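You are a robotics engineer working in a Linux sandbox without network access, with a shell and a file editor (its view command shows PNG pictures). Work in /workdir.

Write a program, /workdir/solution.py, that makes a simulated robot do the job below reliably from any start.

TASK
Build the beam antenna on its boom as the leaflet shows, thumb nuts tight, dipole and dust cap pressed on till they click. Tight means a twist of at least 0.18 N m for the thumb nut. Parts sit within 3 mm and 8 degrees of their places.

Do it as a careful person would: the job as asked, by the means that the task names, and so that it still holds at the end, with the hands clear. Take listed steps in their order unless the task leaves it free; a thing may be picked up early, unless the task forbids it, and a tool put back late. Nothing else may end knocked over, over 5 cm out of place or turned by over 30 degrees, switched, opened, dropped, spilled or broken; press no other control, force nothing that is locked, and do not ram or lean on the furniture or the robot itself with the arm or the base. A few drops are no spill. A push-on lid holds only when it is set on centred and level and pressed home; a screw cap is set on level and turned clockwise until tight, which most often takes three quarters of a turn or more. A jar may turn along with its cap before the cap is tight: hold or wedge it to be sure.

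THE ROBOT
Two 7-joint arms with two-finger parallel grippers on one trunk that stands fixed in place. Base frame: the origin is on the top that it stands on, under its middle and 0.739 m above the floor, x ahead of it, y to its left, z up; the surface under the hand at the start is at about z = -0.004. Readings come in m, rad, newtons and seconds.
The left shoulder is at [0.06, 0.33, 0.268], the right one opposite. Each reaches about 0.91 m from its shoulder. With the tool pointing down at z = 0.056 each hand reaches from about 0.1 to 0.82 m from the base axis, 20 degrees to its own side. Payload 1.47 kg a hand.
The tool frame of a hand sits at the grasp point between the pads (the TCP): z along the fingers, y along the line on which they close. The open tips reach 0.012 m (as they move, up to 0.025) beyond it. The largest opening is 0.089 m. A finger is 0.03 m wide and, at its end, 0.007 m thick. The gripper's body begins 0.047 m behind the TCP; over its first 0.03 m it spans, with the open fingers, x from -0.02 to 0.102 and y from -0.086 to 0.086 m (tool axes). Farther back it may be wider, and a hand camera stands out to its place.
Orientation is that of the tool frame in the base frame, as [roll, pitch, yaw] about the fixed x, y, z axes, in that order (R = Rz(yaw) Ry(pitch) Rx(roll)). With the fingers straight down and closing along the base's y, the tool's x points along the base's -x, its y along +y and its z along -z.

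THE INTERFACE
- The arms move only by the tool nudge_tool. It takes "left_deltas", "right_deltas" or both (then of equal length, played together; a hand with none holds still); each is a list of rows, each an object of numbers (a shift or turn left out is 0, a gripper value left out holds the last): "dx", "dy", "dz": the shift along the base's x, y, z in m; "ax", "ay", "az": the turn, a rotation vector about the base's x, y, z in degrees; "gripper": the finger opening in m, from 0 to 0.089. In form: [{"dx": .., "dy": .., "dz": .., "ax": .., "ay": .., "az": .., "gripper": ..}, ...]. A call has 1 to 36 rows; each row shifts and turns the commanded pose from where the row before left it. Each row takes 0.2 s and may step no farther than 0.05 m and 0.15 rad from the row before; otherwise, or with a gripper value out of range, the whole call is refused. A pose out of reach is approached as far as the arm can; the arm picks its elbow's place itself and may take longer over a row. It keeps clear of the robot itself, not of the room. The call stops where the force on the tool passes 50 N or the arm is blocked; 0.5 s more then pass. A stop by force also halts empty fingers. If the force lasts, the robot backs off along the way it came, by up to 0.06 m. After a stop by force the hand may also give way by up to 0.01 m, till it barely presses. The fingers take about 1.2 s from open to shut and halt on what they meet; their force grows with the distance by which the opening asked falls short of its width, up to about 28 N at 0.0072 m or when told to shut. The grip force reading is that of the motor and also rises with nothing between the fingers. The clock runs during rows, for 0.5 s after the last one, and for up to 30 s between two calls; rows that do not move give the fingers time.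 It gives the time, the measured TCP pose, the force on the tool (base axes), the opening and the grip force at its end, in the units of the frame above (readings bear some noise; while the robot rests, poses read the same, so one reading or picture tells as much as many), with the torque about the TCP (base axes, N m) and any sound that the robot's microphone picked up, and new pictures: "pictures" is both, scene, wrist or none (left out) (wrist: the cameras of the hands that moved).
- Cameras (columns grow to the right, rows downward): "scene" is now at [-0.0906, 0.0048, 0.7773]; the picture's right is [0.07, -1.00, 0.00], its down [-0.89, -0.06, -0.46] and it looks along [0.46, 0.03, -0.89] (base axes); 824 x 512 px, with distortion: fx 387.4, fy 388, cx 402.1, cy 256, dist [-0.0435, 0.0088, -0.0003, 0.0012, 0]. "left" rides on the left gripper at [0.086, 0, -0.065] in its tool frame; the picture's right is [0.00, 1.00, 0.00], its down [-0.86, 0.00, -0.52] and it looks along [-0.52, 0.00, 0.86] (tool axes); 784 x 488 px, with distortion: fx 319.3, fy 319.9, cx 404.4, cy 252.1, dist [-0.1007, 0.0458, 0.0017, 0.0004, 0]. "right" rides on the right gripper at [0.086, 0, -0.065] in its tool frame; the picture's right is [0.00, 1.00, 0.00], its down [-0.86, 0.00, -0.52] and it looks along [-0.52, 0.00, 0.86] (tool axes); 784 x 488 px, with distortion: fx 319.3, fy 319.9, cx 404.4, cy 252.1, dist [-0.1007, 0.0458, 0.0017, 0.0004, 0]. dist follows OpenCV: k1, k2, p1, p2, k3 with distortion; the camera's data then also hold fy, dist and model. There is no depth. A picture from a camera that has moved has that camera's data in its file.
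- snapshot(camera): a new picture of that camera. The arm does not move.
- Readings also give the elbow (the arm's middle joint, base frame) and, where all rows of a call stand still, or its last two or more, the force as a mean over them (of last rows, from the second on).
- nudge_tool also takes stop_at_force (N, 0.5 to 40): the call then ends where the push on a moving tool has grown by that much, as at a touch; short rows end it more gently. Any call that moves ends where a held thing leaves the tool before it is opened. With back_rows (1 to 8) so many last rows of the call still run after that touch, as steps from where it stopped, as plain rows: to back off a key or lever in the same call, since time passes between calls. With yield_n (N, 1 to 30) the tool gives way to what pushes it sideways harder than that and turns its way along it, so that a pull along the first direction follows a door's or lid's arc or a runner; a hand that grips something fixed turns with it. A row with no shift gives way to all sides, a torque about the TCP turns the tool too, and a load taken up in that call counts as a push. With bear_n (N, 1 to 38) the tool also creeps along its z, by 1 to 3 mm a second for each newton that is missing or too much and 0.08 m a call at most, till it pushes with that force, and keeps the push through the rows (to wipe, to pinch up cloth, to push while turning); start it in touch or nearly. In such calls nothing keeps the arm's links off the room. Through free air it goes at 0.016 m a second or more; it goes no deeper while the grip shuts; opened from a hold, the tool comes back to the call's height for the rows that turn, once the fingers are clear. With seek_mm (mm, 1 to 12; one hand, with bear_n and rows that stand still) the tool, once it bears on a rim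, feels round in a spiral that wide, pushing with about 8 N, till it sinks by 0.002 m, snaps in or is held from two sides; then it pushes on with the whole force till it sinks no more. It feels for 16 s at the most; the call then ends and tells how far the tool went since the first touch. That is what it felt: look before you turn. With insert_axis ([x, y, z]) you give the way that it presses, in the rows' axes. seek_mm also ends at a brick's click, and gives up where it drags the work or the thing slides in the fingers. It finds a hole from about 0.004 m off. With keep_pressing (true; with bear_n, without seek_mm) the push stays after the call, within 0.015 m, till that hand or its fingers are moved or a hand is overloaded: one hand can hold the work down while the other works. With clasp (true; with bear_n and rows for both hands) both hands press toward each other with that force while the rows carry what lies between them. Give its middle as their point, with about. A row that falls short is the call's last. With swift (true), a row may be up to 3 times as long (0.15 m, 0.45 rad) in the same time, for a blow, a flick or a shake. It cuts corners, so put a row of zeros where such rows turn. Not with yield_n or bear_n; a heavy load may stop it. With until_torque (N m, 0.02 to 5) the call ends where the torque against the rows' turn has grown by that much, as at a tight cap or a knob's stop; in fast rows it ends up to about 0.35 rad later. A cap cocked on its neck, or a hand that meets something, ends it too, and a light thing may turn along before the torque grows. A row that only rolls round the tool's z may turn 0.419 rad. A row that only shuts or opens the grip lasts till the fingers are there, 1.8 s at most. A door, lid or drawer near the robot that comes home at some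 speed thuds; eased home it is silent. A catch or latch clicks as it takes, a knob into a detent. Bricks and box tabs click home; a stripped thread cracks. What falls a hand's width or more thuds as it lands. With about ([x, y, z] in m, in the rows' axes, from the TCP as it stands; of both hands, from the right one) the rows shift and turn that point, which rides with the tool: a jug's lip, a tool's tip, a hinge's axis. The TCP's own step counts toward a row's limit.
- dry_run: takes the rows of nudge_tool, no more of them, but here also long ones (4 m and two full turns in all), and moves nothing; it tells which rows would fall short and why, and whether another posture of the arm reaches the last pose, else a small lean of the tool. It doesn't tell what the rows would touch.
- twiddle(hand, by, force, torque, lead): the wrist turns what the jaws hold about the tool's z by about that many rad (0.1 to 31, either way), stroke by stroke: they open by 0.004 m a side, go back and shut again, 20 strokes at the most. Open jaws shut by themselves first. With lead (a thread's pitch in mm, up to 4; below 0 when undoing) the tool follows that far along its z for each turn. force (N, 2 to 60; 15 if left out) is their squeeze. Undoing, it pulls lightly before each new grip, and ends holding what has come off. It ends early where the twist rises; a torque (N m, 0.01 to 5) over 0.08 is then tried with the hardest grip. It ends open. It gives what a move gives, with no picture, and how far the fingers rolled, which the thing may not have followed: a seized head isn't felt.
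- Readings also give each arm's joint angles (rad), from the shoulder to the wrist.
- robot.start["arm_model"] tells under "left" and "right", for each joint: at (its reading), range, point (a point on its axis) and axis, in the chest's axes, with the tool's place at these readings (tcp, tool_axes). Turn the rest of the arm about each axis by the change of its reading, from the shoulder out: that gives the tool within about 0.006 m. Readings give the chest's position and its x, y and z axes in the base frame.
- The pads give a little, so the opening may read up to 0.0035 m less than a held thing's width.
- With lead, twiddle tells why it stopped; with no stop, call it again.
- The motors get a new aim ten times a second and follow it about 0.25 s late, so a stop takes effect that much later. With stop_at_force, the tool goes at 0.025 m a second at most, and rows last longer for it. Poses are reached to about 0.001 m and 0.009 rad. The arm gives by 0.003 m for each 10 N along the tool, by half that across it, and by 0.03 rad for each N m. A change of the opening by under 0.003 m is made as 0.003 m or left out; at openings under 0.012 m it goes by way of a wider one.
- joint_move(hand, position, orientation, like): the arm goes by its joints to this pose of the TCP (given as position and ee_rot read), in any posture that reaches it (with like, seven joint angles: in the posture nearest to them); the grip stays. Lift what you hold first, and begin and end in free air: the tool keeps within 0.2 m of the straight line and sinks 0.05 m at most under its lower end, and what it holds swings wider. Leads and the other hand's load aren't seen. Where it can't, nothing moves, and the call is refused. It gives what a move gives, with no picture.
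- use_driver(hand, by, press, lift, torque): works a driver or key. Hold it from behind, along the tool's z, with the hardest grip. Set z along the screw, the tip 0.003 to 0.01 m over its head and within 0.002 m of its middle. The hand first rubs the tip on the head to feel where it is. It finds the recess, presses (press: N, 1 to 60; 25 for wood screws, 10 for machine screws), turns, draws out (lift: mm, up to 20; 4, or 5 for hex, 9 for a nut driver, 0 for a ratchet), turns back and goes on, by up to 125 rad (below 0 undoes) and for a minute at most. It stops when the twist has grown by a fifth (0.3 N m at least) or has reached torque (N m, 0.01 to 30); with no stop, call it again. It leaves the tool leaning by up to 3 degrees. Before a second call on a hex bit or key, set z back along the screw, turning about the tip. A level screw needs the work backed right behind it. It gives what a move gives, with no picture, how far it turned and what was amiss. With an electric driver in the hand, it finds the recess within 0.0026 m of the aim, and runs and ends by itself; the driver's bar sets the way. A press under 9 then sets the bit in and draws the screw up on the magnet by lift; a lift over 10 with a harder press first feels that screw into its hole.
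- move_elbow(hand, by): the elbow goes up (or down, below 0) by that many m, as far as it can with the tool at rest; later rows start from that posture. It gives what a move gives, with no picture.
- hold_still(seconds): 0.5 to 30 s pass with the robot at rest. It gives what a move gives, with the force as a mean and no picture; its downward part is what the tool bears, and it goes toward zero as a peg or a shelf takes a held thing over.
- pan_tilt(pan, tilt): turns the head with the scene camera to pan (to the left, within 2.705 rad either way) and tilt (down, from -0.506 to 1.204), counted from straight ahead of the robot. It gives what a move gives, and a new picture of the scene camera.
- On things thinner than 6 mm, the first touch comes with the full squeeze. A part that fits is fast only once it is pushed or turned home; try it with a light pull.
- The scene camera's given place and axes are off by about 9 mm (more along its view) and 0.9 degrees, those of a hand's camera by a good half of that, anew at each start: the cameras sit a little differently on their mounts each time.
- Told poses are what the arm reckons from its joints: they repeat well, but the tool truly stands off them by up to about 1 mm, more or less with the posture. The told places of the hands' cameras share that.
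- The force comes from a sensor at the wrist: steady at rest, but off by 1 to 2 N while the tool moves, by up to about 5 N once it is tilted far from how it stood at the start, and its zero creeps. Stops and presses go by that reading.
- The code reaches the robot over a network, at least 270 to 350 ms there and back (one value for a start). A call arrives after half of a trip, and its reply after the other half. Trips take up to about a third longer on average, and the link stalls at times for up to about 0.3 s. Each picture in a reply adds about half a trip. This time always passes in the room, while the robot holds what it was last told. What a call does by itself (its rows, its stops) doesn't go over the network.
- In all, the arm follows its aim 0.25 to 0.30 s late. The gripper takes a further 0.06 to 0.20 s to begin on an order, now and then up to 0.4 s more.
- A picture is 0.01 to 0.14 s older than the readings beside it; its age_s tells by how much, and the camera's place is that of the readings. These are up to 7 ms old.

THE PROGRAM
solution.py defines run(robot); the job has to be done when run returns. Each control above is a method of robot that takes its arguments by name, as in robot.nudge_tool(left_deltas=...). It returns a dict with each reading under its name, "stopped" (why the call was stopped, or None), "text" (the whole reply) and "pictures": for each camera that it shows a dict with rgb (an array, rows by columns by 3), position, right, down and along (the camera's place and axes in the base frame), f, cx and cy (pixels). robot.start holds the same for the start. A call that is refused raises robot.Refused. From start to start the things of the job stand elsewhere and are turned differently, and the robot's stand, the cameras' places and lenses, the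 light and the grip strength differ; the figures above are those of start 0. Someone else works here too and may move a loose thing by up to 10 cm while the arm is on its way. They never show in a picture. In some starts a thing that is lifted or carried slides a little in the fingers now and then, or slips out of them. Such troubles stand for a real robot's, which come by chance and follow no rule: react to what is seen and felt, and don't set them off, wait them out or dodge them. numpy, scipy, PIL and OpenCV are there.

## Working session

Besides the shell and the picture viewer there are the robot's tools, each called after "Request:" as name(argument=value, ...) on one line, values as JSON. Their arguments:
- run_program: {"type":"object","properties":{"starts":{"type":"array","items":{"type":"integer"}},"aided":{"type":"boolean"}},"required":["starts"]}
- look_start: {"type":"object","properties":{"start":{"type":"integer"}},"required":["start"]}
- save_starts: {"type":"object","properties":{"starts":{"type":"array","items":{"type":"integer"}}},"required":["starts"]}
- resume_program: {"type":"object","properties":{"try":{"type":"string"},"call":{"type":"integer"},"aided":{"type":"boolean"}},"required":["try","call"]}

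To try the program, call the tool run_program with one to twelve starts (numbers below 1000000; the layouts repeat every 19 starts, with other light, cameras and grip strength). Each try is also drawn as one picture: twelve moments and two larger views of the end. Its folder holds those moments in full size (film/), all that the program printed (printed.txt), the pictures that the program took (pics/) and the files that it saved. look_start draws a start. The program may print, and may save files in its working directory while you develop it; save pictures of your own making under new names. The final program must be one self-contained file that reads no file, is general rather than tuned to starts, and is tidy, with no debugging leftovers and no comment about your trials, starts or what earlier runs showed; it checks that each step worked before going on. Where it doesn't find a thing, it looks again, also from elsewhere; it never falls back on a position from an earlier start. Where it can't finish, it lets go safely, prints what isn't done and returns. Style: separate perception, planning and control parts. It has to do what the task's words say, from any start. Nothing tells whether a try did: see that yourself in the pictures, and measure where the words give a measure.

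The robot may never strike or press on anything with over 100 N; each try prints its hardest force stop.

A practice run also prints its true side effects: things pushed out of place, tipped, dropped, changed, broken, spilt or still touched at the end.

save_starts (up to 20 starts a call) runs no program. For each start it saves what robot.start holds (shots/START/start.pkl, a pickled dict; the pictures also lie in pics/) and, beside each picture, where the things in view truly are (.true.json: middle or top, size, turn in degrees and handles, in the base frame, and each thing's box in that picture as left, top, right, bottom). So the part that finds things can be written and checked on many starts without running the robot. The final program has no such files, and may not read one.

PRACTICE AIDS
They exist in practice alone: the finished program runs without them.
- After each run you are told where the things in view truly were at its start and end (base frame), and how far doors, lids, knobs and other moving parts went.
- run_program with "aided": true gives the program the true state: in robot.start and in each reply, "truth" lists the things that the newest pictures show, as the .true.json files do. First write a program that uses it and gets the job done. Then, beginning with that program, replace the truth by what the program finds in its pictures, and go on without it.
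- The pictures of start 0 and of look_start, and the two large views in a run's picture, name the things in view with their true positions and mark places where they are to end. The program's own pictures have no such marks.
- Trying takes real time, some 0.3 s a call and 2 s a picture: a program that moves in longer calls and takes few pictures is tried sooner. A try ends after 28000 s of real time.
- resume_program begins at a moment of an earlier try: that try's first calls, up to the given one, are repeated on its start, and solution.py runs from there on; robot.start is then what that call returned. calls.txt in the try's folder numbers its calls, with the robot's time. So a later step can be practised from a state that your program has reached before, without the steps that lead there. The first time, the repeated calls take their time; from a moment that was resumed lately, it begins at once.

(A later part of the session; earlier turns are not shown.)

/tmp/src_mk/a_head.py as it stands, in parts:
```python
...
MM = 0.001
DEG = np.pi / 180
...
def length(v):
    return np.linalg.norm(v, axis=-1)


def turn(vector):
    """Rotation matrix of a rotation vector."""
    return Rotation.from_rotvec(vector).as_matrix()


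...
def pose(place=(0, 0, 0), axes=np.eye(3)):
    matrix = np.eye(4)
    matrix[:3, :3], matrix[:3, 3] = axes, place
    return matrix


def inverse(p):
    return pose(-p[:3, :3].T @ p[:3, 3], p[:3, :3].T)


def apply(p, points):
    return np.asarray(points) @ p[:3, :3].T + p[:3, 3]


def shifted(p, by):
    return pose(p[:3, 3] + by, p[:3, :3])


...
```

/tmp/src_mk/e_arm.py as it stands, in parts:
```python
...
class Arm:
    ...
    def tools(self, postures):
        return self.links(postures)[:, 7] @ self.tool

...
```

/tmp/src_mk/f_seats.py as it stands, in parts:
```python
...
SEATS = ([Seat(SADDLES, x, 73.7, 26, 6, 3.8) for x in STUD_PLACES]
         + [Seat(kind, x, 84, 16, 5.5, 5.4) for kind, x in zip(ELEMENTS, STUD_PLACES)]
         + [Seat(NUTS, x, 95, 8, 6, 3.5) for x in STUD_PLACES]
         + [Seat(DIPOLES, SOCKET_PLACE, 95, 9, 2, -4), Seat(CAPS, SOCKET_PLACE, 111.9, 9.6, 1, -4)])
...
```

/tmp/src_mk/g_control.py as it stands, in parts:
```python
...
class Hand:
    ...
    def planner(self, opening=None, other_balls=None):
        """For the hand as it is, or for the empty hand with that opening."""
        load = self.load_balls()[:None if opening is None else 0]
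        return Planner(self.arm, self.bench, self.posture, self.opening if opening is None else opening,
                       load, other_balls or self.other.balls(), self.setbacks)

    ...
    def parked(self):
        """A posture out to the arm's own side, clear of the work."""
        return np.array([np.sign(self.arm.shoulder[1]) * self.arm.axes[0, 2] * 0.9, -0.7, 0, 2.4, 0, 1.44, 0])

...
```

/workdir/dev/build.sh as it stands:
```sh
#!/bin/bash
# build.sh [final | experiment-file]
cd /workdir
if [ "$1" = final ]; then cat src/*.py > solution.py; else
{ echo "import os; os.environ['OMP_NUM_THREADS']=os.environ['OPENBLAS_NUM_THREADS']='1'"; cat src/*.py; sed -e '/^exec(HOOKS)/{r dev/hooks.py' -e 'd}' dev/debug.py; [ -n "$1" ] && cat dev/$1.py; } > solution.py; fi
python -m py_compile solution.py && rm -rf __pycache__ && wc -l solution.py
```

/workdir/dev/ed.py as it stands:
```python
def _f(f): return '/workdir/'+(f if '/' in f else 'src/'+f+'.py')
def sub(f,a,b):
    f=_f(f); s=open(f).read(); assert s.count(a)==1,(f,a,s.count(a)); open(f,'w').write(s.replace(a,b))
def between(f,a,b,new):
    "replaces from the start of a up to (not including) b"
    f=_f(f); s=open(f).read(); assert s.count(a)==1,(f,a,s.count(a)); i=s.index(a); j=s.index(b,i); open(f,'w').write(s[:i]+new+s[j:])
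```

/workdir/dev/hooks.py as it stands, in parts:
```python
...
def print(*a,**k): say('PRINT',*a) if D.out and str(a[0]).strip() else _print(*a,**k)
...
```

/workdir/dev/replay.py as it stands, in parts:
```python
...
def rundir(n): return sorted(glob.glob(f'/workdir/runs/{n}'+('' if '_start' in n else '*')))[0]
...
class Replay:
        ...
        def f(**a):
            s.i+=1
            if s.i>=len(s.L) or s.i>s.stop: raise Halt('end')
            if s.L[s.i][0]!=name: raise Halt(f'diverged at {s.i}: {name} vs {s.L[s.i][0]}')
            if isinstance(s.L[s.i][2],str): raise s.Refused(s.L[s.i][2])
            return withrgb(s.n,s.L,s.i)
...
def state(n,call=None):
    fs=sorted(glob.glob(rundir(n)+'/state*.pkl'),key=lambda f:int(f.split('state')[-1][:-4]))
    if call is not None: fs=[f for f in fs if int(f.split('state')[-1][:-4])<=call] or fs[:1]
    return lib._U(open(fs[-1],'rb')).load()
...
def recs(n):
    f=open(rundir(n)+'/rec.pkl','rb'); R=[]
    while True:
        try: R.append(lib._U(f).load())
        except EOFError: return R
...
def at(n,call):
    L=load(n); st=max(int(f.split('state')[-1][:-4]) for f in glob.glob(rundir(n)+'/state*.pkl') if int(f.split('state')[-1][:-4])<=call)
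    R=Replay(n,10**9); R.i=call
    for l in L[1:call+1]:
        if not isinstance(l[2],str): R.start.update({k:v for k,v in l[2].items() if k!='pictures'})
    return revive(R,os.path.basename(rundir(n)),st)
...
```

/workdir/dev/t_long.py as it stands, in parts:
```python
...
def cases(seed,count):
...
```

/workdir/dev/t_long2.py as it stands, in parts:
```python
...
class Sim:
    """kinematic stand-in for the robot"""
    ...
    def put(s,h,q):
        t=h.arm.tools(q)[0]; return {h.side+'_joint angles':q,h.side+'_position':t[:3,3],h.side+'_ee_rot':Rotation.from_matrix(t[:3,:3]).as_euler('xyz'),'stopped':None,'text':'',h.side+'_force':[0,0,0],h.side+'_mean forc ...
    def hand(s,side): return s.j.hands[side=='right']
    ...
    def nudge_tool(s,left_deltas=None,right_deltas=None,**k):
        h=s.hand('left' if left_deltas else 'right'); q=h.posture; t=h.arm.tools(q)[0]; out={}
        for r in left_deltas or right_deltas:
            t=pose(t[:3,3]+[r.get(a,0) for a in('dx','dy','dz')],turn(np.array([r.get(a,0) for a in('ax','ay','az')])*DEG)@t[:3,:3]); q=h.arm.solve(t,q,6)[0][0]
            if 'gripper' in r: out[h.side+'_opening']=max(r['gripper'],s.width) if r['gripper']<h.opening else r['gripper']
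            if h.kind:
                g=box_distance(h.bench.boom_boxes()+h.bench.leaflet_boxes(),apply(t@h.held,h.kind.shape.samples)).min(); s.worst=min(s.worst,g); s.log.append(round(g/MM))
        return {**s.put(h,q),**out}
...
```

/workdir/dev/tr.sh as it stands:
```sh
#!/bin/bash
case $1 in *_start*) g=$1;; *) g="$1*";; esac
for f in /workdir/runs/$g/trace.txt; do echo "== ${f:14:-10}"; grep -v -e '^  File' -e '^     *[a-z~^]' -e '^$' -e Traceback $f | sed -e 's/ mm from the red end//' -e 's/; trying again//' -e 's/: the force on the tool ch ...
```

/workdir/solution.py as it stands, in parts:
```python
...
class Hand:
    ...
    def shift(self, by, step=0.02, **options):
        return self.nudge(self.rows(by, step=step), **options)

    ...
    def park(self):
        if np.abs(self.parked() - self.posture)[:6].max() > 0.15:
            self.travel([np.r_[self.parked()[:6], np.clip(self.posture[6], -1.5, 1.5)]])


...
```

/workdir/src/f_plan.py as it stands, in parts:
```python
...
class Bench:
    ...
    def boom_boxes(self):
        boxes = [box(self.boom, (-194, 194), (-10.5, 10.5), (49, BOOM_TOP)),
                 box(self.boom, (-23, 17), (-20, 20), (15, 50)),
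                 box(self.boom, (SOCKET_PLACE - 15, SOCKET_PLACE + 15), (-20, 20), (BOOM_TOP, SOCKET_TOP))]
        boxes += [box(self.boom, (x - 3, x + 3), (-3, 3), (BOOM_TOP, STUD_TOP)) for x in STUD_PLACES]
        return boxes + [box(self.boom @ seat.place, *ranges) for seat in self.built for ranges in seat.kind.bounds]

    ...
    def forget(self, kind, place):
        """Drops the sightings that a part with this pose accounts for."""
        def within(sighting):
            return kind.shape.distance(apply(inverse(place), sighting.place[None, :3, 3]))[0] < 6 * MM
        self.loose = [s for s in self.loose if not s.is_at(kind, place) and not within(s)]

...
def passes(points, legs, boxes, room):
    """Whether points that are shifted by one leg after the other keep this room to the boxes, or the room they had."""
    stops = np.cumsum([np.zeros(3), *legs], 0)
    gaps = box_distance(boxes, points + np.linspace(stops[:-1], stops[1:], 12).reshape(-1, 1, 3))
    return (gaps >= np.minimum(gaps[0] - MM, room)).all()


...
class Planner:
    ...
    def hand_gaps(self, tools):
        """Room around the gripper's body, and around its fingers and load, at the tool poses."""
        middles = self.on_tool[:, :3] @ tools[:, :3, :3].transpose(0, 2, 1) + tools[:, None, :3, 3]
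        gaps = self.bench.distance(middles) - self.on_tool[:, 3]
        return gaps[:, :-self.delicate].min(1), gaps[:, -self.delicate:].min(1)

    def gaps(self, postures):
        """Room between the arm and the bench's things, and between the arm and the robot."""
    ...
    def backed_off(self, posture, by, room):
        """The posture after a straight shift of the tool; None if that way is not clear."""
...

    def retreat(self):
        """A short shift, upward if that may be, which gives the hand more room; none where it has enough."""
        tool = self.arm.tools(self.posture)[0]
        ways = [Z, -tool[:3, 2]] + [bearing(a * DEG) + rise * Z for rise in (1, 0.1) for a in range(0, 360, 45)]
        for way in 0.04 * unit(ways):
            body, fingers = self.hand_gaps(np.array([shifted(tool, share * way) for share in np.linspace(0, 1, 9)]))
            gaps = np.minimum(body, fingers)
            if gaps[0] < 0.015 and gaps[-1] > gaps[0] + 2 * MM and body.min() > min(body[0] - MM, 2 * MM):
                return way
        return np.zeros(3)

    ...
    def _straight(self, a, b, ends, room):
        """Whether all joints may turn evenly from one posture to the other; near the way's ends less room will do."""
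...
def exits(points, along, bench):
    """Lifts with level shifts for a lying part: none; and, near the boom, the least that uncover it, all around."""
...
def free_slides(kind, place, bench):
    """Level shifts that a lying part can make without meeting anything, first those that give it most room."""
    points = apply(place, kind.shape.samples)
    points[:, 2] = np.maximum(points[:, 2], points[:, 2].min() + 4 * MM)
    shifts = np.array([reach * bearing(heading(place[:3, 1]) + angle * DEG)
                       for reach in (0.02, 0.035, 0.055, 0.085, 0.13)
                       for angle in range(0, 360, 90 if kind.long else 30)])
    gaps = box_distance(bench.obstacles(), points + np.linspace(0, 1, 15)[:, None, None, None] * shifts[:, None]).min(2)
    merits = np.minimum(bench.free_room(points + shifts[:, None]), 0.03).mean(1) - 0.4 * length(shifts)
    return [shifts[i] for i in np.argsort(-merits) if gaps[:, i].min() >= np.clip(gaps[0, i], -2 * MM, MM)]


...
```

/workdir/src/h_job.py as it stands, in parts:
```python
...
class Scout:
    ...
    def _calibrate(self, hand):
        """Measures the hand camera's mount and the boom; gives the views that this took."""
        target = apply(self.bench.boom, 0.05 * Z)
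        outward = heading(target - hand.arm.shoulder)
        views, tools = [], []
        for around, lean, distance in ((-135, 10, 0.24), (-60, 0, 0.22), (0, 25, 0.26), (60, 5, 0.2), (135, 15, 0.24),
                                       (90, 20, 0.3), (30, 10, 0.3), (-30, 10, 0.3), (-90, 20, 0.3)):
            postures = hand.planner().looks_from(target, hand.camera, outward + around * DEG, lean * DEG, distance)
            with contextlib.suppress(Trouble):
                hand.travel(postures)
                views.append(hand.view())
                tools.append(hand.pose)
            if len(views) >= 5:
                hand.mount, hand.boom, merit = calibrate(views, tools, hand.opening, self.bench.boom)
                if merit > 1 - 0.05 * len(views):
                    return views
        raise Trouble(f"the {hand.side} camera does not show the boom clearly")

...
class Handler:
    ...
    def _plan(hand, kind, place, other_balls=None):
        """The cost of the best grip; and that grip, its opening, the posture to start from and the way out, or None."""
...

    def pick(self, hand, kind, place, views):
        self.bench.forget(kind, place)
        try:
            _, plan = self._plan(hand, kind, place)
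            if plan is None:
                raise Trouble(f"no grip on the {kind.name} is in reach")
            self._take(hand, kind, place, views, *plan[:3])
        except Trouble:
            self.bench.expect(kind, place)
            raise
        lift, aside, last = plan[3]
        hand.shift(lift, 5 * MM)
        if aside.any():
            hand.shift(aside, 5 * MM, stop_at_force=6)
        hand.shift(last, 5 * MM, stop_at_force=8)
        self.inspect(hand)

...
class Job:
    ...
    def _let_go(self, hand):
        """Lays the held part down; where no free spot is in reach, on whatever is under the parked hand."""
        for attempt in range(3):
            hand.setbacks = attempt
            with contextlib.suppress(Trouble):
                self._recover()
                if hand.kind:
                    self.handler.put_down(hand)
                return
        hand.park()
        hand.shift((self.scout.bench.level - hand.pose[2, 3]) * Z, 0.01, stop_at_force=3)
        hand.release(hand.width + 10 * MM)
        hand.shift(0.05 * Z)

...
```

```bash
cd /workdir && W=150 dev/tr.sh 049_start225; cd dev; (timeout 560 python t_long2.py 2 90 > /tmp/l0.txt 2>&1 &  timeout 560 python t_long2.py 3 90 > /tmp/l1.txt 2>&1; wait); wc -l /tmp/l0.txt /tmp/l1.txt; grep -vh " ok " /tmp/l0.txt /tmp/l1.txt | cut -c1-200
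```

```text
== 049_start225
 19 524 calibrate [-0.4 -2.2 -9.2 | -0.3 0.1 0.7] [312.6 -23.0 -6.0 | 0.0 0.0 -104.3] 0.6937
 22 533 calibrate [-0.2 -2.2 -9.2 | -0.3 0.1 0.7] [312.6 -23.0 -6.0 | 0.0 0.0 -104.4] 0.6945
 25 543 calibrate [-0.3 -2.3 -9.1 | -0.3 0.1 0.7] [312.6 -23.0 -6.1 | 0.0 0.0 -104.4] 0.6941
 54 601 calibrate [7.8 2.8 0.2 | -0.2 0.2 -0.1] [311.7 -23.1 -6.3 | -0.0 0.0 -104.0] 0.6402
 57 609 calibrate [7.9 2.8 0.2 | -0.2 0.2 -0.2] [311.7 -23.1 -6.2 | -0.0 0.0 -103.9] 0.6461
 60 619 calibrate [7.7 2.8 0.3 | -0.3 0.2 -0.3] [311.7 -23.1 -6.2 | -0.0 0.0 -103.8] 0.6409
 63 630 calibrate [7.8 2.7 0.3 | -0.3 0.2 -0.2] [311.7 -23.1 -6.3 | -0.1 0.0 -103.9] 0.6442
 76 668 ## build red element 31
 84 684 identify red element [482.9 168.8 -2.8 | 0.0 0.0 -82.6] 0.81 
 84 684 take left grip(w12 lean12 c14.9) slant 12 spare 10
 96 709 inspect [-0. -0.8 0.1] sup 0.82 open 12.4 err [-0.2 1.1 -0.6] yaw 98.0 tilt 180
 96 709 ## put_down left
100 721 > {'stop_at_force': 3} z24.6 F [-0.9, -0.3, 0.0] stopped in row 12 (left hand) TOUCH
109 736 identify red element [303.0 361.3 -3.2 | -0.0 0.0 -149.2] 0.85 err [-0. 1.3 -1.2] yaw -149.0 tilt 180
109 736 take left grip(w12 lean0 c0.5) slant 0 spare 16
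121 758 inspect [0. 0. 0.1] sup 0.82 open 12.1 err [-0.5 0.9 -0.2] yaw -149.0 tilt 180
125 764 inspect [-0. -0. -0.] sup 0.78 open 12.1 err [-0.5 0.6 -0.8] yaw -104.0 tilt 180
135 779 miss [0. 0.] [-0.7 -0.1] [-1.1 0.1 5.2]
144 792 miss [1. 0.] [ 1.4 -0.9] [-0.1 0. 7. ]
153 805 miss [0. 1.] [0. 0.1] [-0.7 0.3 5.2]
159 814 hole: part [-0.5 -1.1 10.8] seen [-0. -1.4 -0. ] cam [-0. 1. -0.] F [-0.5 -3.1 0.6]
168 826 on_seat 0.7 err [0. 0.9 0.6] yaw -104.0 tilt 180
168 826 ## build gold element 186
175 839 identify gold element [492.9 383.8 15.2 | -0.0 0.0 -99.4] 0.91 err [-0.1 0.8 -0.8] yaw -99.0 tilt 0
175 839 take left grip(w12 lean0 c0.2) slant 0 spare 16
187 862 inspect [ 0.1 -0.9 0.1] sup 0.93 open 12.1 err [-0.2 -0.1 0.3] yaw -99.0 tilt 0
193 870 inspect [0.1 0. 0. ] sup 0.89 open 12.1 err [-0.1 0.5 0.1] yaw -104.0 tilt 0
200 882 hole: part [-0. -0.1 10.2] seen [ 0.1 -0. -0. ] cam [0. 1. 0.] F [-0.1 -0.1 -0. ]
208 892 on_seat 0.5 err [ 0.6 -0.2 0.3] yaw -104.0 tilt 0
209 896 END cpu 84
   69 /tmp/l0.txt
   82 /tmp/l1.txt
  151 total
2 0 045_start220 5 [-200.   -6.    6.] yaw -9 pitch 0 up 0.0 makeshift 14.1 TROUBLE the right arm has no clear way worst 9000.0 89s
2 10 045_start218 5 [-29.  26.  19.] yaw -26 pitch 0 up 1.0 slide 34s
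2 13 045_start218 5 [-162.  -10.    4.] yaw 19 pitch 0 up 1.0 makeshift 18.4 TROUBLE the right arm has no clear way worst 9000.0 63s
2 23 045_start536 5 [-127.  -77.   15.] yaw -20 pitch 8 up 1.0 grip 4.4 TROUBLE the right arm has no clear way worst 9000.0 89s
2 24 045_start536 5 [-154.  -31.   14.] yaw -54 pitch 6 up 1.0 NONE inf 1s
3 36 045_start216 6 [-177.    4.    6.] yaw 19 pitch 0 up 0.0 makeshift 14.9 TROUBLE the right arm has no clear way worst 9000.0 71s
3 40 045_start212 7 [70. 16. 21.] yaw 67 pitch 0 up 0.0 NONE inf 39s
3 42 045_start212 7 [-166.  -35.    6.] yaw -20 pitch 0 up 0.0 NONE inf 18s
3 52 031_start76 7 [-146.   16.    4.] yaw 25 pitch 0 up 1.0 slide 12s
3 54 045_start219 7 [-35. -16.  19.] yaw 19 pitch 0 up 1.0 makeshift 17.9 TROUBLE the left arm has no clear way worst 9000.0 72s
3 65 031_start106 7 [-365.   18.   12.] yaw -62 pitch 0 up 0.0 slide 6s
3 81 045_start216 7 [20. 40. 19.] yaw 10 pitch 0 up 1.0 slide 16s
```

```bash
cd /workdir/dev && cat > t_why3.py <<'E'
from t_long2 import *
for i,(n,j,kind,p,k,pitch) in enumerate(cases(int(sys.argv[1]),90)):
    if str(i) not in sys.argv[2:]: continue
    H=j.handler; R=j.link.robot=Sim(j); b=j.scout.bench
    for h in j.hands: j.link.readings.update(R.put(h,h.parked())); h.trail=[]; h.kind=None
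    for h in j.hands:
        c,plan=H._plan(h,kind,p)
        if not plan: print(i,h.side,c); continue
        j.link.readings[h.side+'_opening']=plan[1]
        q=plan[2]; P=h.planner(); t=inverse(b.boom)@h.arm.tools(q)[0]
        print(i,h.side,'%.1f'%c,q.round(2),(t[:3,3]/MM).round(),'z',t[:3,2],'x',t[:3,0],[(g/MM).round(1) for g in P.gaps(q)],why(P,q))
        for by in (0.03*Z,0.06*Z,0.13*Z,0.22*Z,-0.06*h.arm.tools(q)[0][:3,2]):
            e=P.backed_off(q,by,MM); print('     ',by.round(2),None if e is None else (e.round(2),[(g/MM).round(1) for g in P.gaps(e)],P._straight(q,e,np.array([q,h.parked()]),0.006),P._straight(e,h.parked(),np.array([q,h.parked()]),0.006)))
E
(timeout 500 python t_why3.py 2 0 13 23 > /tmp/a & timeout 500 python t_why3.py 3 36 54 >/tmp/b; wait); cat /tmp/a /tmp/b
```

```text
0 left 18.6 [ 1.35 -0.22  0.    3.   -1.41  0.86  2.38] [-204. -106.   66.] z [-0.02  0.76 -0.65] x [0.26 0.64 0.73] [array([19.7]), array([36.])] obst 25 [0.35 0.09 0.08] ball 86 link 7 gap 19.7
      [0.   0.   0.03] (array([ 1.37, -0.4 ,  0.  ,  3.03, -1.28,  0.9 ,  2.2 ]), [array([14.]), array([26.9])], True, True)
      [0.   0.   0.06] (array([ 1.4 , -0.56,  0.  ,  3.05, -1.16,  0.96,  2.03]), [array([25.4]), array([24.3])], True, True)
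      [0.   0.   0.13] (array([ 1.47, -0.83,  0.  ,  3.  , -0.96,  1.17,  1.74]), [array([58.2]), array([43.1])], False, True)
      [0.   0.   0.22] (array([ 1.54, -0.96,  0.  ,  2.82, -0.87,  1.4 ,  1.53]), [array([36.9]), array([97.3])], False, True)
      [-0.05 -0.    0.04] (array([ 1.64, -0.44,  0.  ,  3.03, -1.05,  1.04,  2.21]), [array([35.4]), array([32.4])], True, True)
0 right 14.1 [ 1.52  0.48  0.    2.06 -1.05  1.02  2.42] [-218. -117.   63.] z [ 0.12  0.73 -0.67] x [0.11 0.66 0.74] [array([12.6]), array([47.])] obst 28 [-0.04  0.    0.32] ball 34 link 5 gap 12.6
      [0.   0.   0.03] (array([ 1.53,  0.41,  0.  ,  2.07, -1.02,  1.06,  2.36]), [array([12.8]), array([26.9])], True, False)
      [0.   0.   0.06] None
      [0.   0.   0.13] None
      [0.   0.   0.22] None
      [-0.04  0.01  0.04] None
13 left inf
13 right 18.4 [ 1.42  0.26  0.    2.31 -1.13  0.7  -1.27] [-144. -108.   73.] z [-0.03  0.61 -0.79] x [ 0.37 -0.73 -0.58] [array([8.8]), array([69.8])] obst 25 [0.33 0.15 0.08] ball 81 link 7 gap 8.8
      [0.   0.   0.03] None
      [0.   0.   0.06] None
      [0.   0.   0.13] None
      [0.   0.   0.22] None
      [-0.04 -0.01  0.05] None
23 left 13.8 [ 0.83 -0.52  0.    2.98  0.06  0.74  0.59] [-150. -139.   80.] z [-0.02 -0.06 -1.  ] x [ 0.35  0.94 -0.07] [array([24.9]), array([76.8])] obst 25 [0.35 0.18 0.08] ball 102 link 7 gap 24.9
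      [0.   0.   0.03] (array([ 0.83, -0.63,  0.  ,  2.94,  0.05,  0.88,  0.6 ]), [array([26.3]), array([82.9])], True, True)
      [0.   0.   0.06] (array([ 0.83, -0.7 ,  0.  ,  2.89,  0.05,  1.01,  0.6 ]), [array([37.7]), array([90.9])], True, True)
      [0.   0.   0.13] (array([ 0.82, -0.8 ,  0.  ,  2.73,  0.04,  1.26,  0.61]), [array([100.2]), array([114.2])], True, True)
      [0.   0.   0.22] (array([ 0.82, -0.8 ,  0.  ,  2.48,  0.04,  1.52,  0.62]), [array([136.5]), array([149.7])], True, True)
      [ 0.   -0.    0.06] (array([ 0.82, -0.68,  0.  ,  2.88,  0.05,  1.  ,  0.59]), [array([35.]), array([92.2])], True, True)
23 right 4.4 [ 1.57  0.55  0.    1.96 -1.02  1.17  2.46] [-145. -125.   65.] z [ 0.28  0.75 -0.6 ] x [0.21 0.56 0.8 ] [array([12.9]), array([44.8])] obst 25 [0.35 0.18 0.08] ball 99 link 7 gap 12.9
      [0.   0.   0.03] (array([ 1.57,  0.48,  0.  ,  1.97, -1.  ,  1.2 ,  2.41]), [array([3.3]), array([27.7])], False, False)
      [0.   0.   0.06] None
      [0.   0.   0.13] None
      [0.   0.   0.22] None
      [-0.05  0.01  0.04] None
36 left 18.0 [ 1.45  0.1   0.    2.84 -1.26  1.11  2.68] [-128. -107.   55.] z [-0.38  0.78 -0.49] x [0.01 0.53 0.85] [array([8.8]), array([81.7])] obst 29 [-0.04  0.    0.32] ball 37 link 6 gap 8.8
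      [0.   0.   0.03] (array([ 1.46, -0.06,  0.  ,  2.88, -1.2 ,  1.15,  2.56]), [array([2.5]), array([72.6])], False, False)
      [0.   0.   0.06] (array([ 1.48, -0.2 ,  0.  ,  2.9 , -1.14,  1.21,  2.44]), [array([10.5]), array([67.])], False, True)
      [0.   0.   0.13] (array([ 1.53, -0.5 ,  0.  ,  2.9 , -1.02,  1.37,  2.18]), [array([22.6]), array([70.5])], True, True)
      [0.   0.   0.22] (array([ 1.58, -0.72,  0.  ,  2.79, -0.97,  1.59,  1.93]), [array([34.]), array([104.2])], False, True)
      [-0.05 -0.02  0.03] None
36 right 14.9 [ 1.5   0.52  0.    2.16 -1.56  0.98  2.59] [-138. -110.   52.] z [-0.29  0.82 -0.5 ] x [-0.16  0.47  0.87] [array([19.2]), array([105.2])] obst 28 [0.01 0.   0.08] ball 34 link 5 gap 19.2
      [0.   0.   0.03] None
      [0.   0.   0.06] None
      [0.   0.   0.13] None
      [0.   0.   0.22] None
      [-0.05 -0.01  0.03] None
54 left 17.9 [ 1.21  0.66  0.5   1.81 -1.1   1.42 -0.34] [ -12. -120.   78.] z [-0.12  0.75 -0.65] x [ 0.37 -0.58 -0.73] [array([7.3]), array([20.2])] obst 26 [ 0.31 -0.16  0.08] ball 104 link 7 gap 7.3
      [0.   0.   0.03] None
      [0.   0.   0.06] None
      [0.   0.   0.13] None
      [0.   0.   0.22] None
      [-0.04 -0.01  0.04] None
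54 right inf
```

```bash
cd /workdir/dev && python - <<'E'
from ed import *
between('h_job','        points = apply(place, kind.shape.samples)\n        ways =','    def pick(','''        points, best = apply(place, kind.shape.samples), (np.inf, None)
        ways = exits(points, place[:3, 1], hand.bench) if found else []
        for cost, grip, opening, posture, planner in sorted(found, key=lambda f: f[0]):
            if cost >= best[0]:
                break
            start = planner.backed_off(posture, -0.05 * (place @ grip.tool)[:3, 2], 1.2 * MM)
            if start is not None:
                cost += 12 * planner.is_boxed_in(start)
                way_out = cost < best[0] and planner.way_out(posture, points, ways)
                if way_out:
                    best = cost, (grip, opening, start, way_out)
        return best

''')
sub('f_plan','''    def retreat(self):''','''    def is_boxed_in(self, posture):
        """Whether the tool can go neither up nor back from this posture."""
        back = -self.arm.tools(posture)[0][:3, 2]
        return all(self.backed_off(posture, 0.06 * way, MM) is None for way in (Z, back))

    def retreat(self):''')
E
(timeout 560 python t_long2.py 2 90 0 13 23 > /tmp/l0.txt 2>&1 &  timeout 560 python t_long2.py 3 90 36 54 > /tmp/l1.txt 2>&1; wait); cat /tmp/l0.txt /tmp/l1.txt
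cat > t_same.py <<'E'
# plans for the parts as they lay in earlier runs
from replay import *
lib.say=lambda *a:None
for d in sorted(glob.glob('/workdir/runs/031_*')+glob.glob('/workdir/runs/045_*')):
    n=os.path.basename(d); R=[r for r in recs(n) if r[1]=='identify']; sts=sorted(int(f.split('state')[-1][:-4]) for f in glob.glob(d+'/state*.pkl'))
    j=at(n,sts[0]); b=j.scout.bench
    for k,st in enumerate(sts):
        S=state(n,st)[1]; b.built,b.loose,b.rack=S['built'],S['loose'],state(n,sts[min(k+1,len(sts)-1)])[1]['rack']; b.failed_grips=[]
        r=next((r for r in R if r[0]>st and r[2] is SEATS[k].kind),None)
        if r is None: continue
        kind,p=r[2],r[5]; b.forget(kind,p)
        for h in j.hands: j.link.readings[h.side+'_joint angles']=h.parked(); h.setbacks=0
        h=min(j.hands,key=lambda h:length(h.arm.shoulder-p[:3,3])); t=time.time(); c,plan=j.handler._plan(h,kind,p)
        print(n,k,(apply(inverse(b.boom),p[:3,3])/MM).round(),'%.1f'%c,*([(plan[3][1]/MM).round()] if plan and len(plan)>3 and plan[3][1].any() else []),'|%.1f'%(time.time()-t),flush=True)
E
```

```text
2 0 045_start220 5 [-200.   -6.    6.] yaw -9 pitch 0 up 0.0 makeshift 14.5 picked ok 84s
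2 13 045_start218 5 [-162.  -10.    4.] yaw 19 pitch 0 up 1.0 slide 12s
2 23 045_start536 5 [-127.  -77.   15.] yaw -20 pitch 8 up 1.0 makeshift 11.8 picked ok 5s
3 36 045_start216 6 [-177.    4.    6.] yaw 19 pitch 0 up 0.0 makeshift 18.0 picked ok 34s
3 54 045_start219 7 [-35. -16.  19.] yaw 19 pitch 0 up 1.0 slide 41s
```

```bash
cd /workdir/dev && (timeout 570 python t_same.py > /tmp/p_new.txt 2>&1 & SRC=/tmp/src_046 timeout 570 python t_same.py > /tmp/p_old.txt 2>&1; wait); wc -l /tmp/p_*.txt; diff <(cut -d'|' -f1 /tmp/p_old.txt) <(cut -d'|' -f1 /tmp/p_new.txt) | grep '^[<>]' | head -60; for f in old new; do awk -F'|' '{s+=$2; if($2>m)m=$2} END{print s/NR,m}' /tmp/p_$f.txt; done
```

```text
  336 /tmp/p_new.txt
  336 /tmp/p_old.txt
  672 total
< 031_start107 5 [-441.  -86.   21.] 2.2 
> 031_start107 5 [-441.  -86.   21.] 2.5 
< 031_start107 7 [-407.  -69.   21.] 2.2 
> 031_start107 7 [-407.  -69.   21.] 2.4 
< 031_start77 12 [-261.  -31.   22.] 7.7 
> 031_start77 12 [-261.  -31.   22.] 7.7 [ 6. 10.  0.] 
< 031_start84 12 [-294.  -31.   21.] 7.8 
> 031_start84 12 [-294.  -31.   21.] 8.0 
< 031_start90 4 [-367. -106.   21.] 2.9 
> 031_start90 4 [-367. -106.   21.] 3.0 
< 031_start92 3 [411.  59.  19.] 2.4 
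> 031_start92 3 [411.  59.  19.] 2.7 
< 045_start216 10 [257. -52.  15.] 2.9 
> 045_start216 10 [257. -52.  15.] 3.1 
< 045_start217 12 [-288.  -34.   19.] 7.8 
> 045_start217 12 [-288.  -34.   19.] 8.1 
< 045_start219 5 [-424. -139.   21.] 5.4 
> 045_start219 5 [-424. -139.   21.] 6.5 
< 045_start221 4 [-373.  -54.   22.] 1.8 
< 045_start221 5 [-441.  -89.   21.] 2.2 
> 045_start221 4 [-373.  -54.   22.] 2.0 
> 045_start221 5 [-441.  -89.   21.] 2.4 
< 045_start221 7 [-407.  -72.   22.] 2.1 
> 045_start221 7 [-407.  -72.   22.] 2.4 
< 045_start536 4 [-332.  -32.   22.] 2.2 
> 045_start536 4 [-332.  -32.   22.] 2.5 
0.355952 1.7
0.573512 1.9
```

```bash
cd /workdir/dev && python - <<'E'
from ed import *
sub('f_plan','''        """Whether the tool can go neither up nor back from this posture."""
        back = -self.arm.tools(posture)[0][:3, 2]
        return all(self.backed_off(posture, 0.06 * way, MM) is None for way in (Z, back))
''','''        """Whether the arm is close to something in this posture, and the tool can go neither up nor back."""
        close, back = self.gaps(posture)[0][0] < 0.025, -self.arm.tools(posture)[0][:3, 2]
        return close and all(self.backed_off(posture, 0.06 * way, MM) is None for way in (Z, back))
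''')
E
(timeout 570 python t_same.py > /tmp/p_new.txt 2>&1 & timeout 570 python t_small.py 0 100 > /tmp/s_new.txt 2>&1; wait); diff <(cut -d'|' -f1 /tmp/p_old.txt) <(cut -d'|' -f1 /tmp/p_new.txt) | grep '^[<>]' | head -60;  diff <(sed 's/ [0-9]*s$//' /tmp/s_old.txt) <(sed 's/ [0-9]*s$//' /tmp/s_new.txt) | grep '^[<>]'
```

```text
< 031_start77 12 [-261.  -31.   22.] 7.7 
> 031_start77 12 [-261.  -31.   22.] 7.7 [ 6. 10.  0.] 
< 045_start219 5 [-424. -139.   21.] 5.4 
> 045_start219 5 [-424. -139.   21.] 6.5 
< 20 031_start107 8 [190. -69.   9.] up 0.8 grip 3.0 picked ok
> 20 031_start107 8 [190. -69.   9.] up 0.8 grip 5.4 picked ok
< 32 031_start93 8 [140.  23.   9.] up 0.8 slide
< 33 031_start93 8 [-156.  -17.   12.] up 0.0 slide
```

```bash
cd /workdir/dev && python - <<'E'
from ed import *
sub('h_job','''                return
        hand.park()
        hand.shift((self''','''                return
        with contextlib.suppress(Trouble):
            hand.park()
        hand.shift((self''')
E
./build.sh final; cd ..; awk 'length>120{print FILENAME":"FNR": "length}' src/*.py; python -m pyflakes solution.py 2>&1 | head; grep -n -i -E "truth|pickle|open\(|debug|trial|start [0-9]|TODO|earlier run" solution.py; diff /tmp/src_046/f_plan.py src/f_plan.py; diff /tmp/src_046/h_job.py src/h_job.py
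```

```text
2521 solution.py
python3.13: No module named pyflakes
99c99
<         return [view.silhouette([fine_edges(box_corners(b)) for b in boxes], np.eye(4), 2) for boxes in groups]
---
>         return [box_pixels(view, boxes) for boxes in groups]
173a174,180
> def passes(points, legs, boxes, room):
>     """Whether points that are shifted by one leg after the other keep this room to the boxes, or the room they had."""
>     stops = np.cumsum([np.zeros(3), *legs], 0)
>     gaps = box_distance(boxes, points + np.linspace(stops[:-1], stops[1:], 12).reshape(-1, 1, 3))
>     return (gaps >= np.minimum(gaps[0] - MM, room)).all()
> 
> 
179a187,191
> def box_pixels(view, boxes):
>     """The pixels that the boxes cover."""
>     return view.silhouette([fine_edges(box_corners(b)) for b in boxes], np.eye(4), 2)
> 
> 
291a304,308
>     def is_boxed_in(self, posture):
>         """Whether the arm is close to something in this posture, and the tool can go neither up nor back."""
>         close, back = self.gaps(posture)[0][0] < 0.025, -self.arm.tools(posture)[0][:3, 2]
>         return close and all(self.backed_off(posture, 0.06 * way, MM) is None for way in (Z, back))
> 
303,312c320,330
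<     def sidestep(self, by):
<         """The least level shift after which the tool can be drawn back so far without its load catching the boom."""
<         load = apply(self.arm.tools(self.posture)[0], self.load[:, :3])
<         swept = load + np.linspace(0.3, 1.2, 12)[:, None, None] * by
<         for reach, angle in itertools.product((0, 0.012, 0.025, 0.045, 0.07), range(0, 360, 30)):
<             aside = reach * bearing(angle * DEG)
<             if box_distance(self.bench.boom_boxes(), swept + aside).min() > 5 * MM:
<                 if reach == 0 or self.backed_off(self.posture, aside, MM) is not None:
<                     return aside
<         return np.zeros(3)
---
>     def way_out(self, posture, points, exits):
>         """Straight shifts that bring the tool, and the part that it has taken, into the open; or None."""
>         tool, room = self.arm.tools(posture)[0], MM
>         gaps = np.minimum(*self.hand_gaps(np.array([shifted(tool, lift + aside) for lift, aside in exits])))
>         for lift, aside in itertools.compress(exits, gaps > 0):
>             there = self.backed_off(posture, lift + aside, room) if aside.any() else posture
>             for last in (-0.05 * tool[:3, 2], 0.05 * Z) if there is not None else ():
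>                 if (passes(points + lift + aside, [last, 0.08 * Z], self.bench.boom_boxes(), 4 * MM)
>                         and self.backed_off(there, last, room) is not None):
>                     return lift, aside, last
>         return None
382a401
>     A makeshift grip only serves to carry the part to where it can be taken properly.
385,386c404,405
<     def __init__(self, square, width, cost, roll=0.0):
<         self.square, self.width, self.cost = square, width, cost
---
>     def __init__(self, square, width, cost, roll=0.0, makeshift=False):
>         self.square, self.width, self.cost, self.makeshift = square, width, cost, makeshift
412,413c431,432
<     if kind.flat:
<         thickness, reach = kind.flat
---
>     if kind.long:
>         _, thickness, reach = kind.ends
420a440,458
> def makeshift_grips(kind, down):
>     """Ways to take a long part far from its middle, if need be with just the fingers' corners."""
>     width, thickness, reach = np.multiply(kind.ends, MM)
>     sections = [(inward, X, width, -kind.tips) for inward in (Z, -Z)]
>     sections += [(inward, Z, thickness, reach) for inward in (X, -X)]
>     outs = np.outer((1, -1), np.linspace(0.04, kind.shape.radius - 0.014, 3)).ravel()
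>     found = []
>     for (inward, closing, across, depth), out, flip, lean, roll, shallow in itertools.product(
>             sections, outs, (1, -1), np.arange(-60, 61, 12) * DEG, np.array([0, 12, -12]) * DEG, (0, 2 * MM)):
>         axes = tool_axes(inward, flip * closing) @ turn(lean * Y)
>         aside = -np.clip(30 * MM * (axes[:, 0] @ inward), -14 * MM, 14 * MM) * axes[1, 0]
>         tips = (out + aside) * Y + (depth - shallow - 14 * MM * abs(np.sin(lean)) - 10 * MM * abs(roll)) * inward
>         slant = angle_between(turn(roll * Y) @ axes[:, 2], down)
>         if slant < 62 * DEG:
>             cost = 10 + 20 * abs(out) + 2 * abs(lean) + 10 * abs(roll) + slant + 500 * shallow
>             found.append(Grip(pose(tips - tip_reach(across) * axes[:, 2], axes), across, cost, roll, True))
>     return found
> 
> 
431a470,484
> 
> 
> def exits(points, along, bench):
>     """Lifts with level shifts for a lying part: none; and, near the boom, the least that uncover it, all around."""
>     found = [(4 * MM * Z, np.zeros(3))]
>     if passes(points, [0.12 * Z], bench.boom_boxes(), 0.03):
>         return found
>     for angle in range(0, 360, 15):
>         for reach, lift in itertools.product((0.012, 0.025, 0.045, 0.07, 0.1, 0.13, 0.17), (4 * MM * Z, 0.02 * Z)):
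>             aside = reach * bearing(heading(along) + angle * DEG)
>             if (passes(points, [lift, aside, 0.12 * Z], bench.boom_boxes(), 5 * MM)
>                     and passes(points + lift, [aside], bench.obstacles(), MM)):
>                 found.append((lift, aside))
>                 break
>     return sorted(found, key=lambda f: length(f[1]))
160a161,162
>         if place[2, 3] < self.bench.level + 0.05:
>             views[-1].blocked |= box_pixels(views[-1], self.bench.boom_boxes())
314,315c316,318
<         """The cost of the best grip; and that grip, the opening before it and the posture to start from, or None."""
<         options, found = grips(kind, -place[2, :3]), []
---
>         """The cost of the best grip; and that grip, its opening, the posture to start from and the way out, or None."""
>         down, found = -place[2, :3], []
>         options = grips(kind, down) + (makeshift_grips(kind, down) if kind.long else [])
321c324,327
<             found += [(cost, some[i], width + spare * MM, posture, planner) for cost, i, posture in ranked[:20]]
---
>             found += [(cost, some[i], width + spare * MM, posture, planner)
>                       for cost, i, posture in ranked[:20] + ranked[20::5]]
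>         points, best = apply(place, kind.shape.samples), (np.inf, None)
>         ways = exits(points, place[:3, 1], hand.bench) if found else []
322a329,330
>             if cost >= best[0]:
>                 break
325,326c333,337
<                 return cost, (grip, opening, start)
<         return np.inf, None
---
>                 cost += 12 * planner.is_boxed_in(start)
>                 way_out = cost < best[0] and planner.way_out(posture, points, ways)
>                 if way_out:
>                     best = cost, (grip, opening, start, way_out)
>         return best
334c345
<             above = self._take(hand, kind, place, views, *plan)
---
>             self._take(hand, kind, place, views, *plan[:3])
338,339c349,350
<         hand.shift(4 * MM * Z)
<         aside = hand.planner().sidestep(hand.offset(above)[0])
---
>         lift, aside, last = plan[3]
>         hand.shift(lift, 5 * MM)
342c353
<         hand.move(shifted(above, aside), 5 * MM, stop_at_force=8)
---
>         hand.shift(last, 5 * MM, stop_at_force=8)
346c357
<         """Goes in from the start posture and shuts the jaws on the part; gives the pose that it came from."""
---
>         """Goes in from the start posture and shuts the jaws on the part."""
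369c380
<         hand.kind, hand.held, hand.width = kind, held, grip.width
---
>         hand.kind, hand.held, hand.width, hand.makeshift = kind, held, grip.width, grip.makeshift
371d381
<         return above
641a652,654
>             if hand.makeshift:
>                 self.handler.put_down(hand)
>                 continue
716c729,730
<         hand.park()
---
>         with contextlib.suppress(Trouble):
>             hand.park()
```

```bash
cd /workdir/dev && python - <<'E'
from ed import *
between('f_plan','    def way_out(','    def _straight(','''    def way_out(self, posture, points, ways):
        """The lift, the level shift and the last shift that bring the tool and a taken part into the open; or None."""
        tool = self.arm.tools(posture)[0]
        gaps = np.minimum(*self.hand_gaps(np.array([shifted(tool, lift + aside) for lift, aside in ways])))
        for (lift, aside), gap in zip(ways, gaps):
            there, slack = posture, lift
            if aside.any():
                there, slack = self.backed_off(posture, lift + aside, MM) if gap > 0 else None, 0
            for last in (-0.05 * tool[:3, 2], 0.05 * Z) if there is not None else ():
                if (passes(points + lift + aside, [last - slack, 0.08 * Z], self.bench.boom_boxes(), 4 * MM)
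                        and self.backed_off(there, last, MM) is not None):
                    return lift, aside, last - slack
        return None

''')
E
cat > t_offseat.py <<'E'
from replay import *
lib.say=lambda *a:None
for n in ('045_start216','031_start84','045_start220'):
    sts=sorted(int(f.split('state')[-1][:-4]) for f in glob.glob(rundir(n)+'/state*.pkl')); j=at(n,sts[0]); b=j.scout.bench; row=[]
    for k in (0,1,3,4,5,7,12,13):
        b.built=SEATS[:k]; b.failed_grips=[]
        for h in j.hands: j.link.readings[h.side+'_joint angles']=h.parked(); h.setbacks=0
        for dz,a,t in ((0,15,0),(5,0,6),(12,-15,0)):
            p=b.boom@SEATS[k].place@pose(dz*MM*Z,turn(a*DEG*Z)@turn(t*DEG*X)); h=min(j.hands,key=lambda h:length(h.arm.shoulder-p[:3,3]))
            c,plan=j.handler._plan(h,SEATS[k].kind,p); row.append('%.1f'%c+('*' if plan and len(plan)>3 and plan[3][1].any() else ''))
    print(*row)
E
(python t_offseat.py >/tmp/a & SRC=/tmp/src_046 python t_offseat.py >/tmp/b; wait); cat /tmp/a; echo; cat /tmp/b; timeout 400 python t_long2.py 0 30 | grep -vc " ok "
```

```text
0.6 0.7 0.6 0.7 0.7 0.7 0.6 0.7 0.6 2.4 0.4 0.4 2.4 0.5 0.4 2.4 0.4 0.4 0.8 0.8 0.8 0.6 0.6 0.6
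0.6 0.9 0.6 0.6 0.7 0.6 0.6 0.7 0.6 2.4 0.6 0.4 2.4 0.5 0.4 2.4 0.5 0.4 0.7 0.8 0.7 0.6 0.6 0.6
0.6 0.7 0.6 0.6 0.7 0.6 0.6 0.7 0.6 2.4 0.5 0.4 2.4 0.5 0.4 2.4 0.4 0.4 0.8 0.8 0.8 0.6 0.6 0.6

0.6 0.7 0.6 0.7 0.7 0.7 0.6 0.7 0.6 2.4 0.4 0.4 2.4 0.5 0.4 2.4 0.4 0.4 0.8 0.8 0.8 0.6 0.6 0.6
0.6 0.9 0.6 0.6 0.7 0.6 0.6 0.7 0.6 2.4 0.6 0.4 2.4 0.5 0.4 2.4 0.5 0.4 0.7 0.8 0.7 0.6 0.6 0.6
0.6 0.7 0.6 0.6 0.7 0.6 0.6 0.7 0.6 2.4 0.5 0.4 2.4 0.5 0.4 2.4 0.4 0.4 0.8 0.8 0.8 0.6 0.6 0.6
1
```

```bash
cd /workdir && dev/build.sh final && awk 'length>120{print FNR": "length}' solution.py; cp solution.py dev/final_050.txt; rm -rf /tmp/src_050; cp -r src /tmp/src_050; cp -r src dev/src_050
```

```text
2523 solution.py
```

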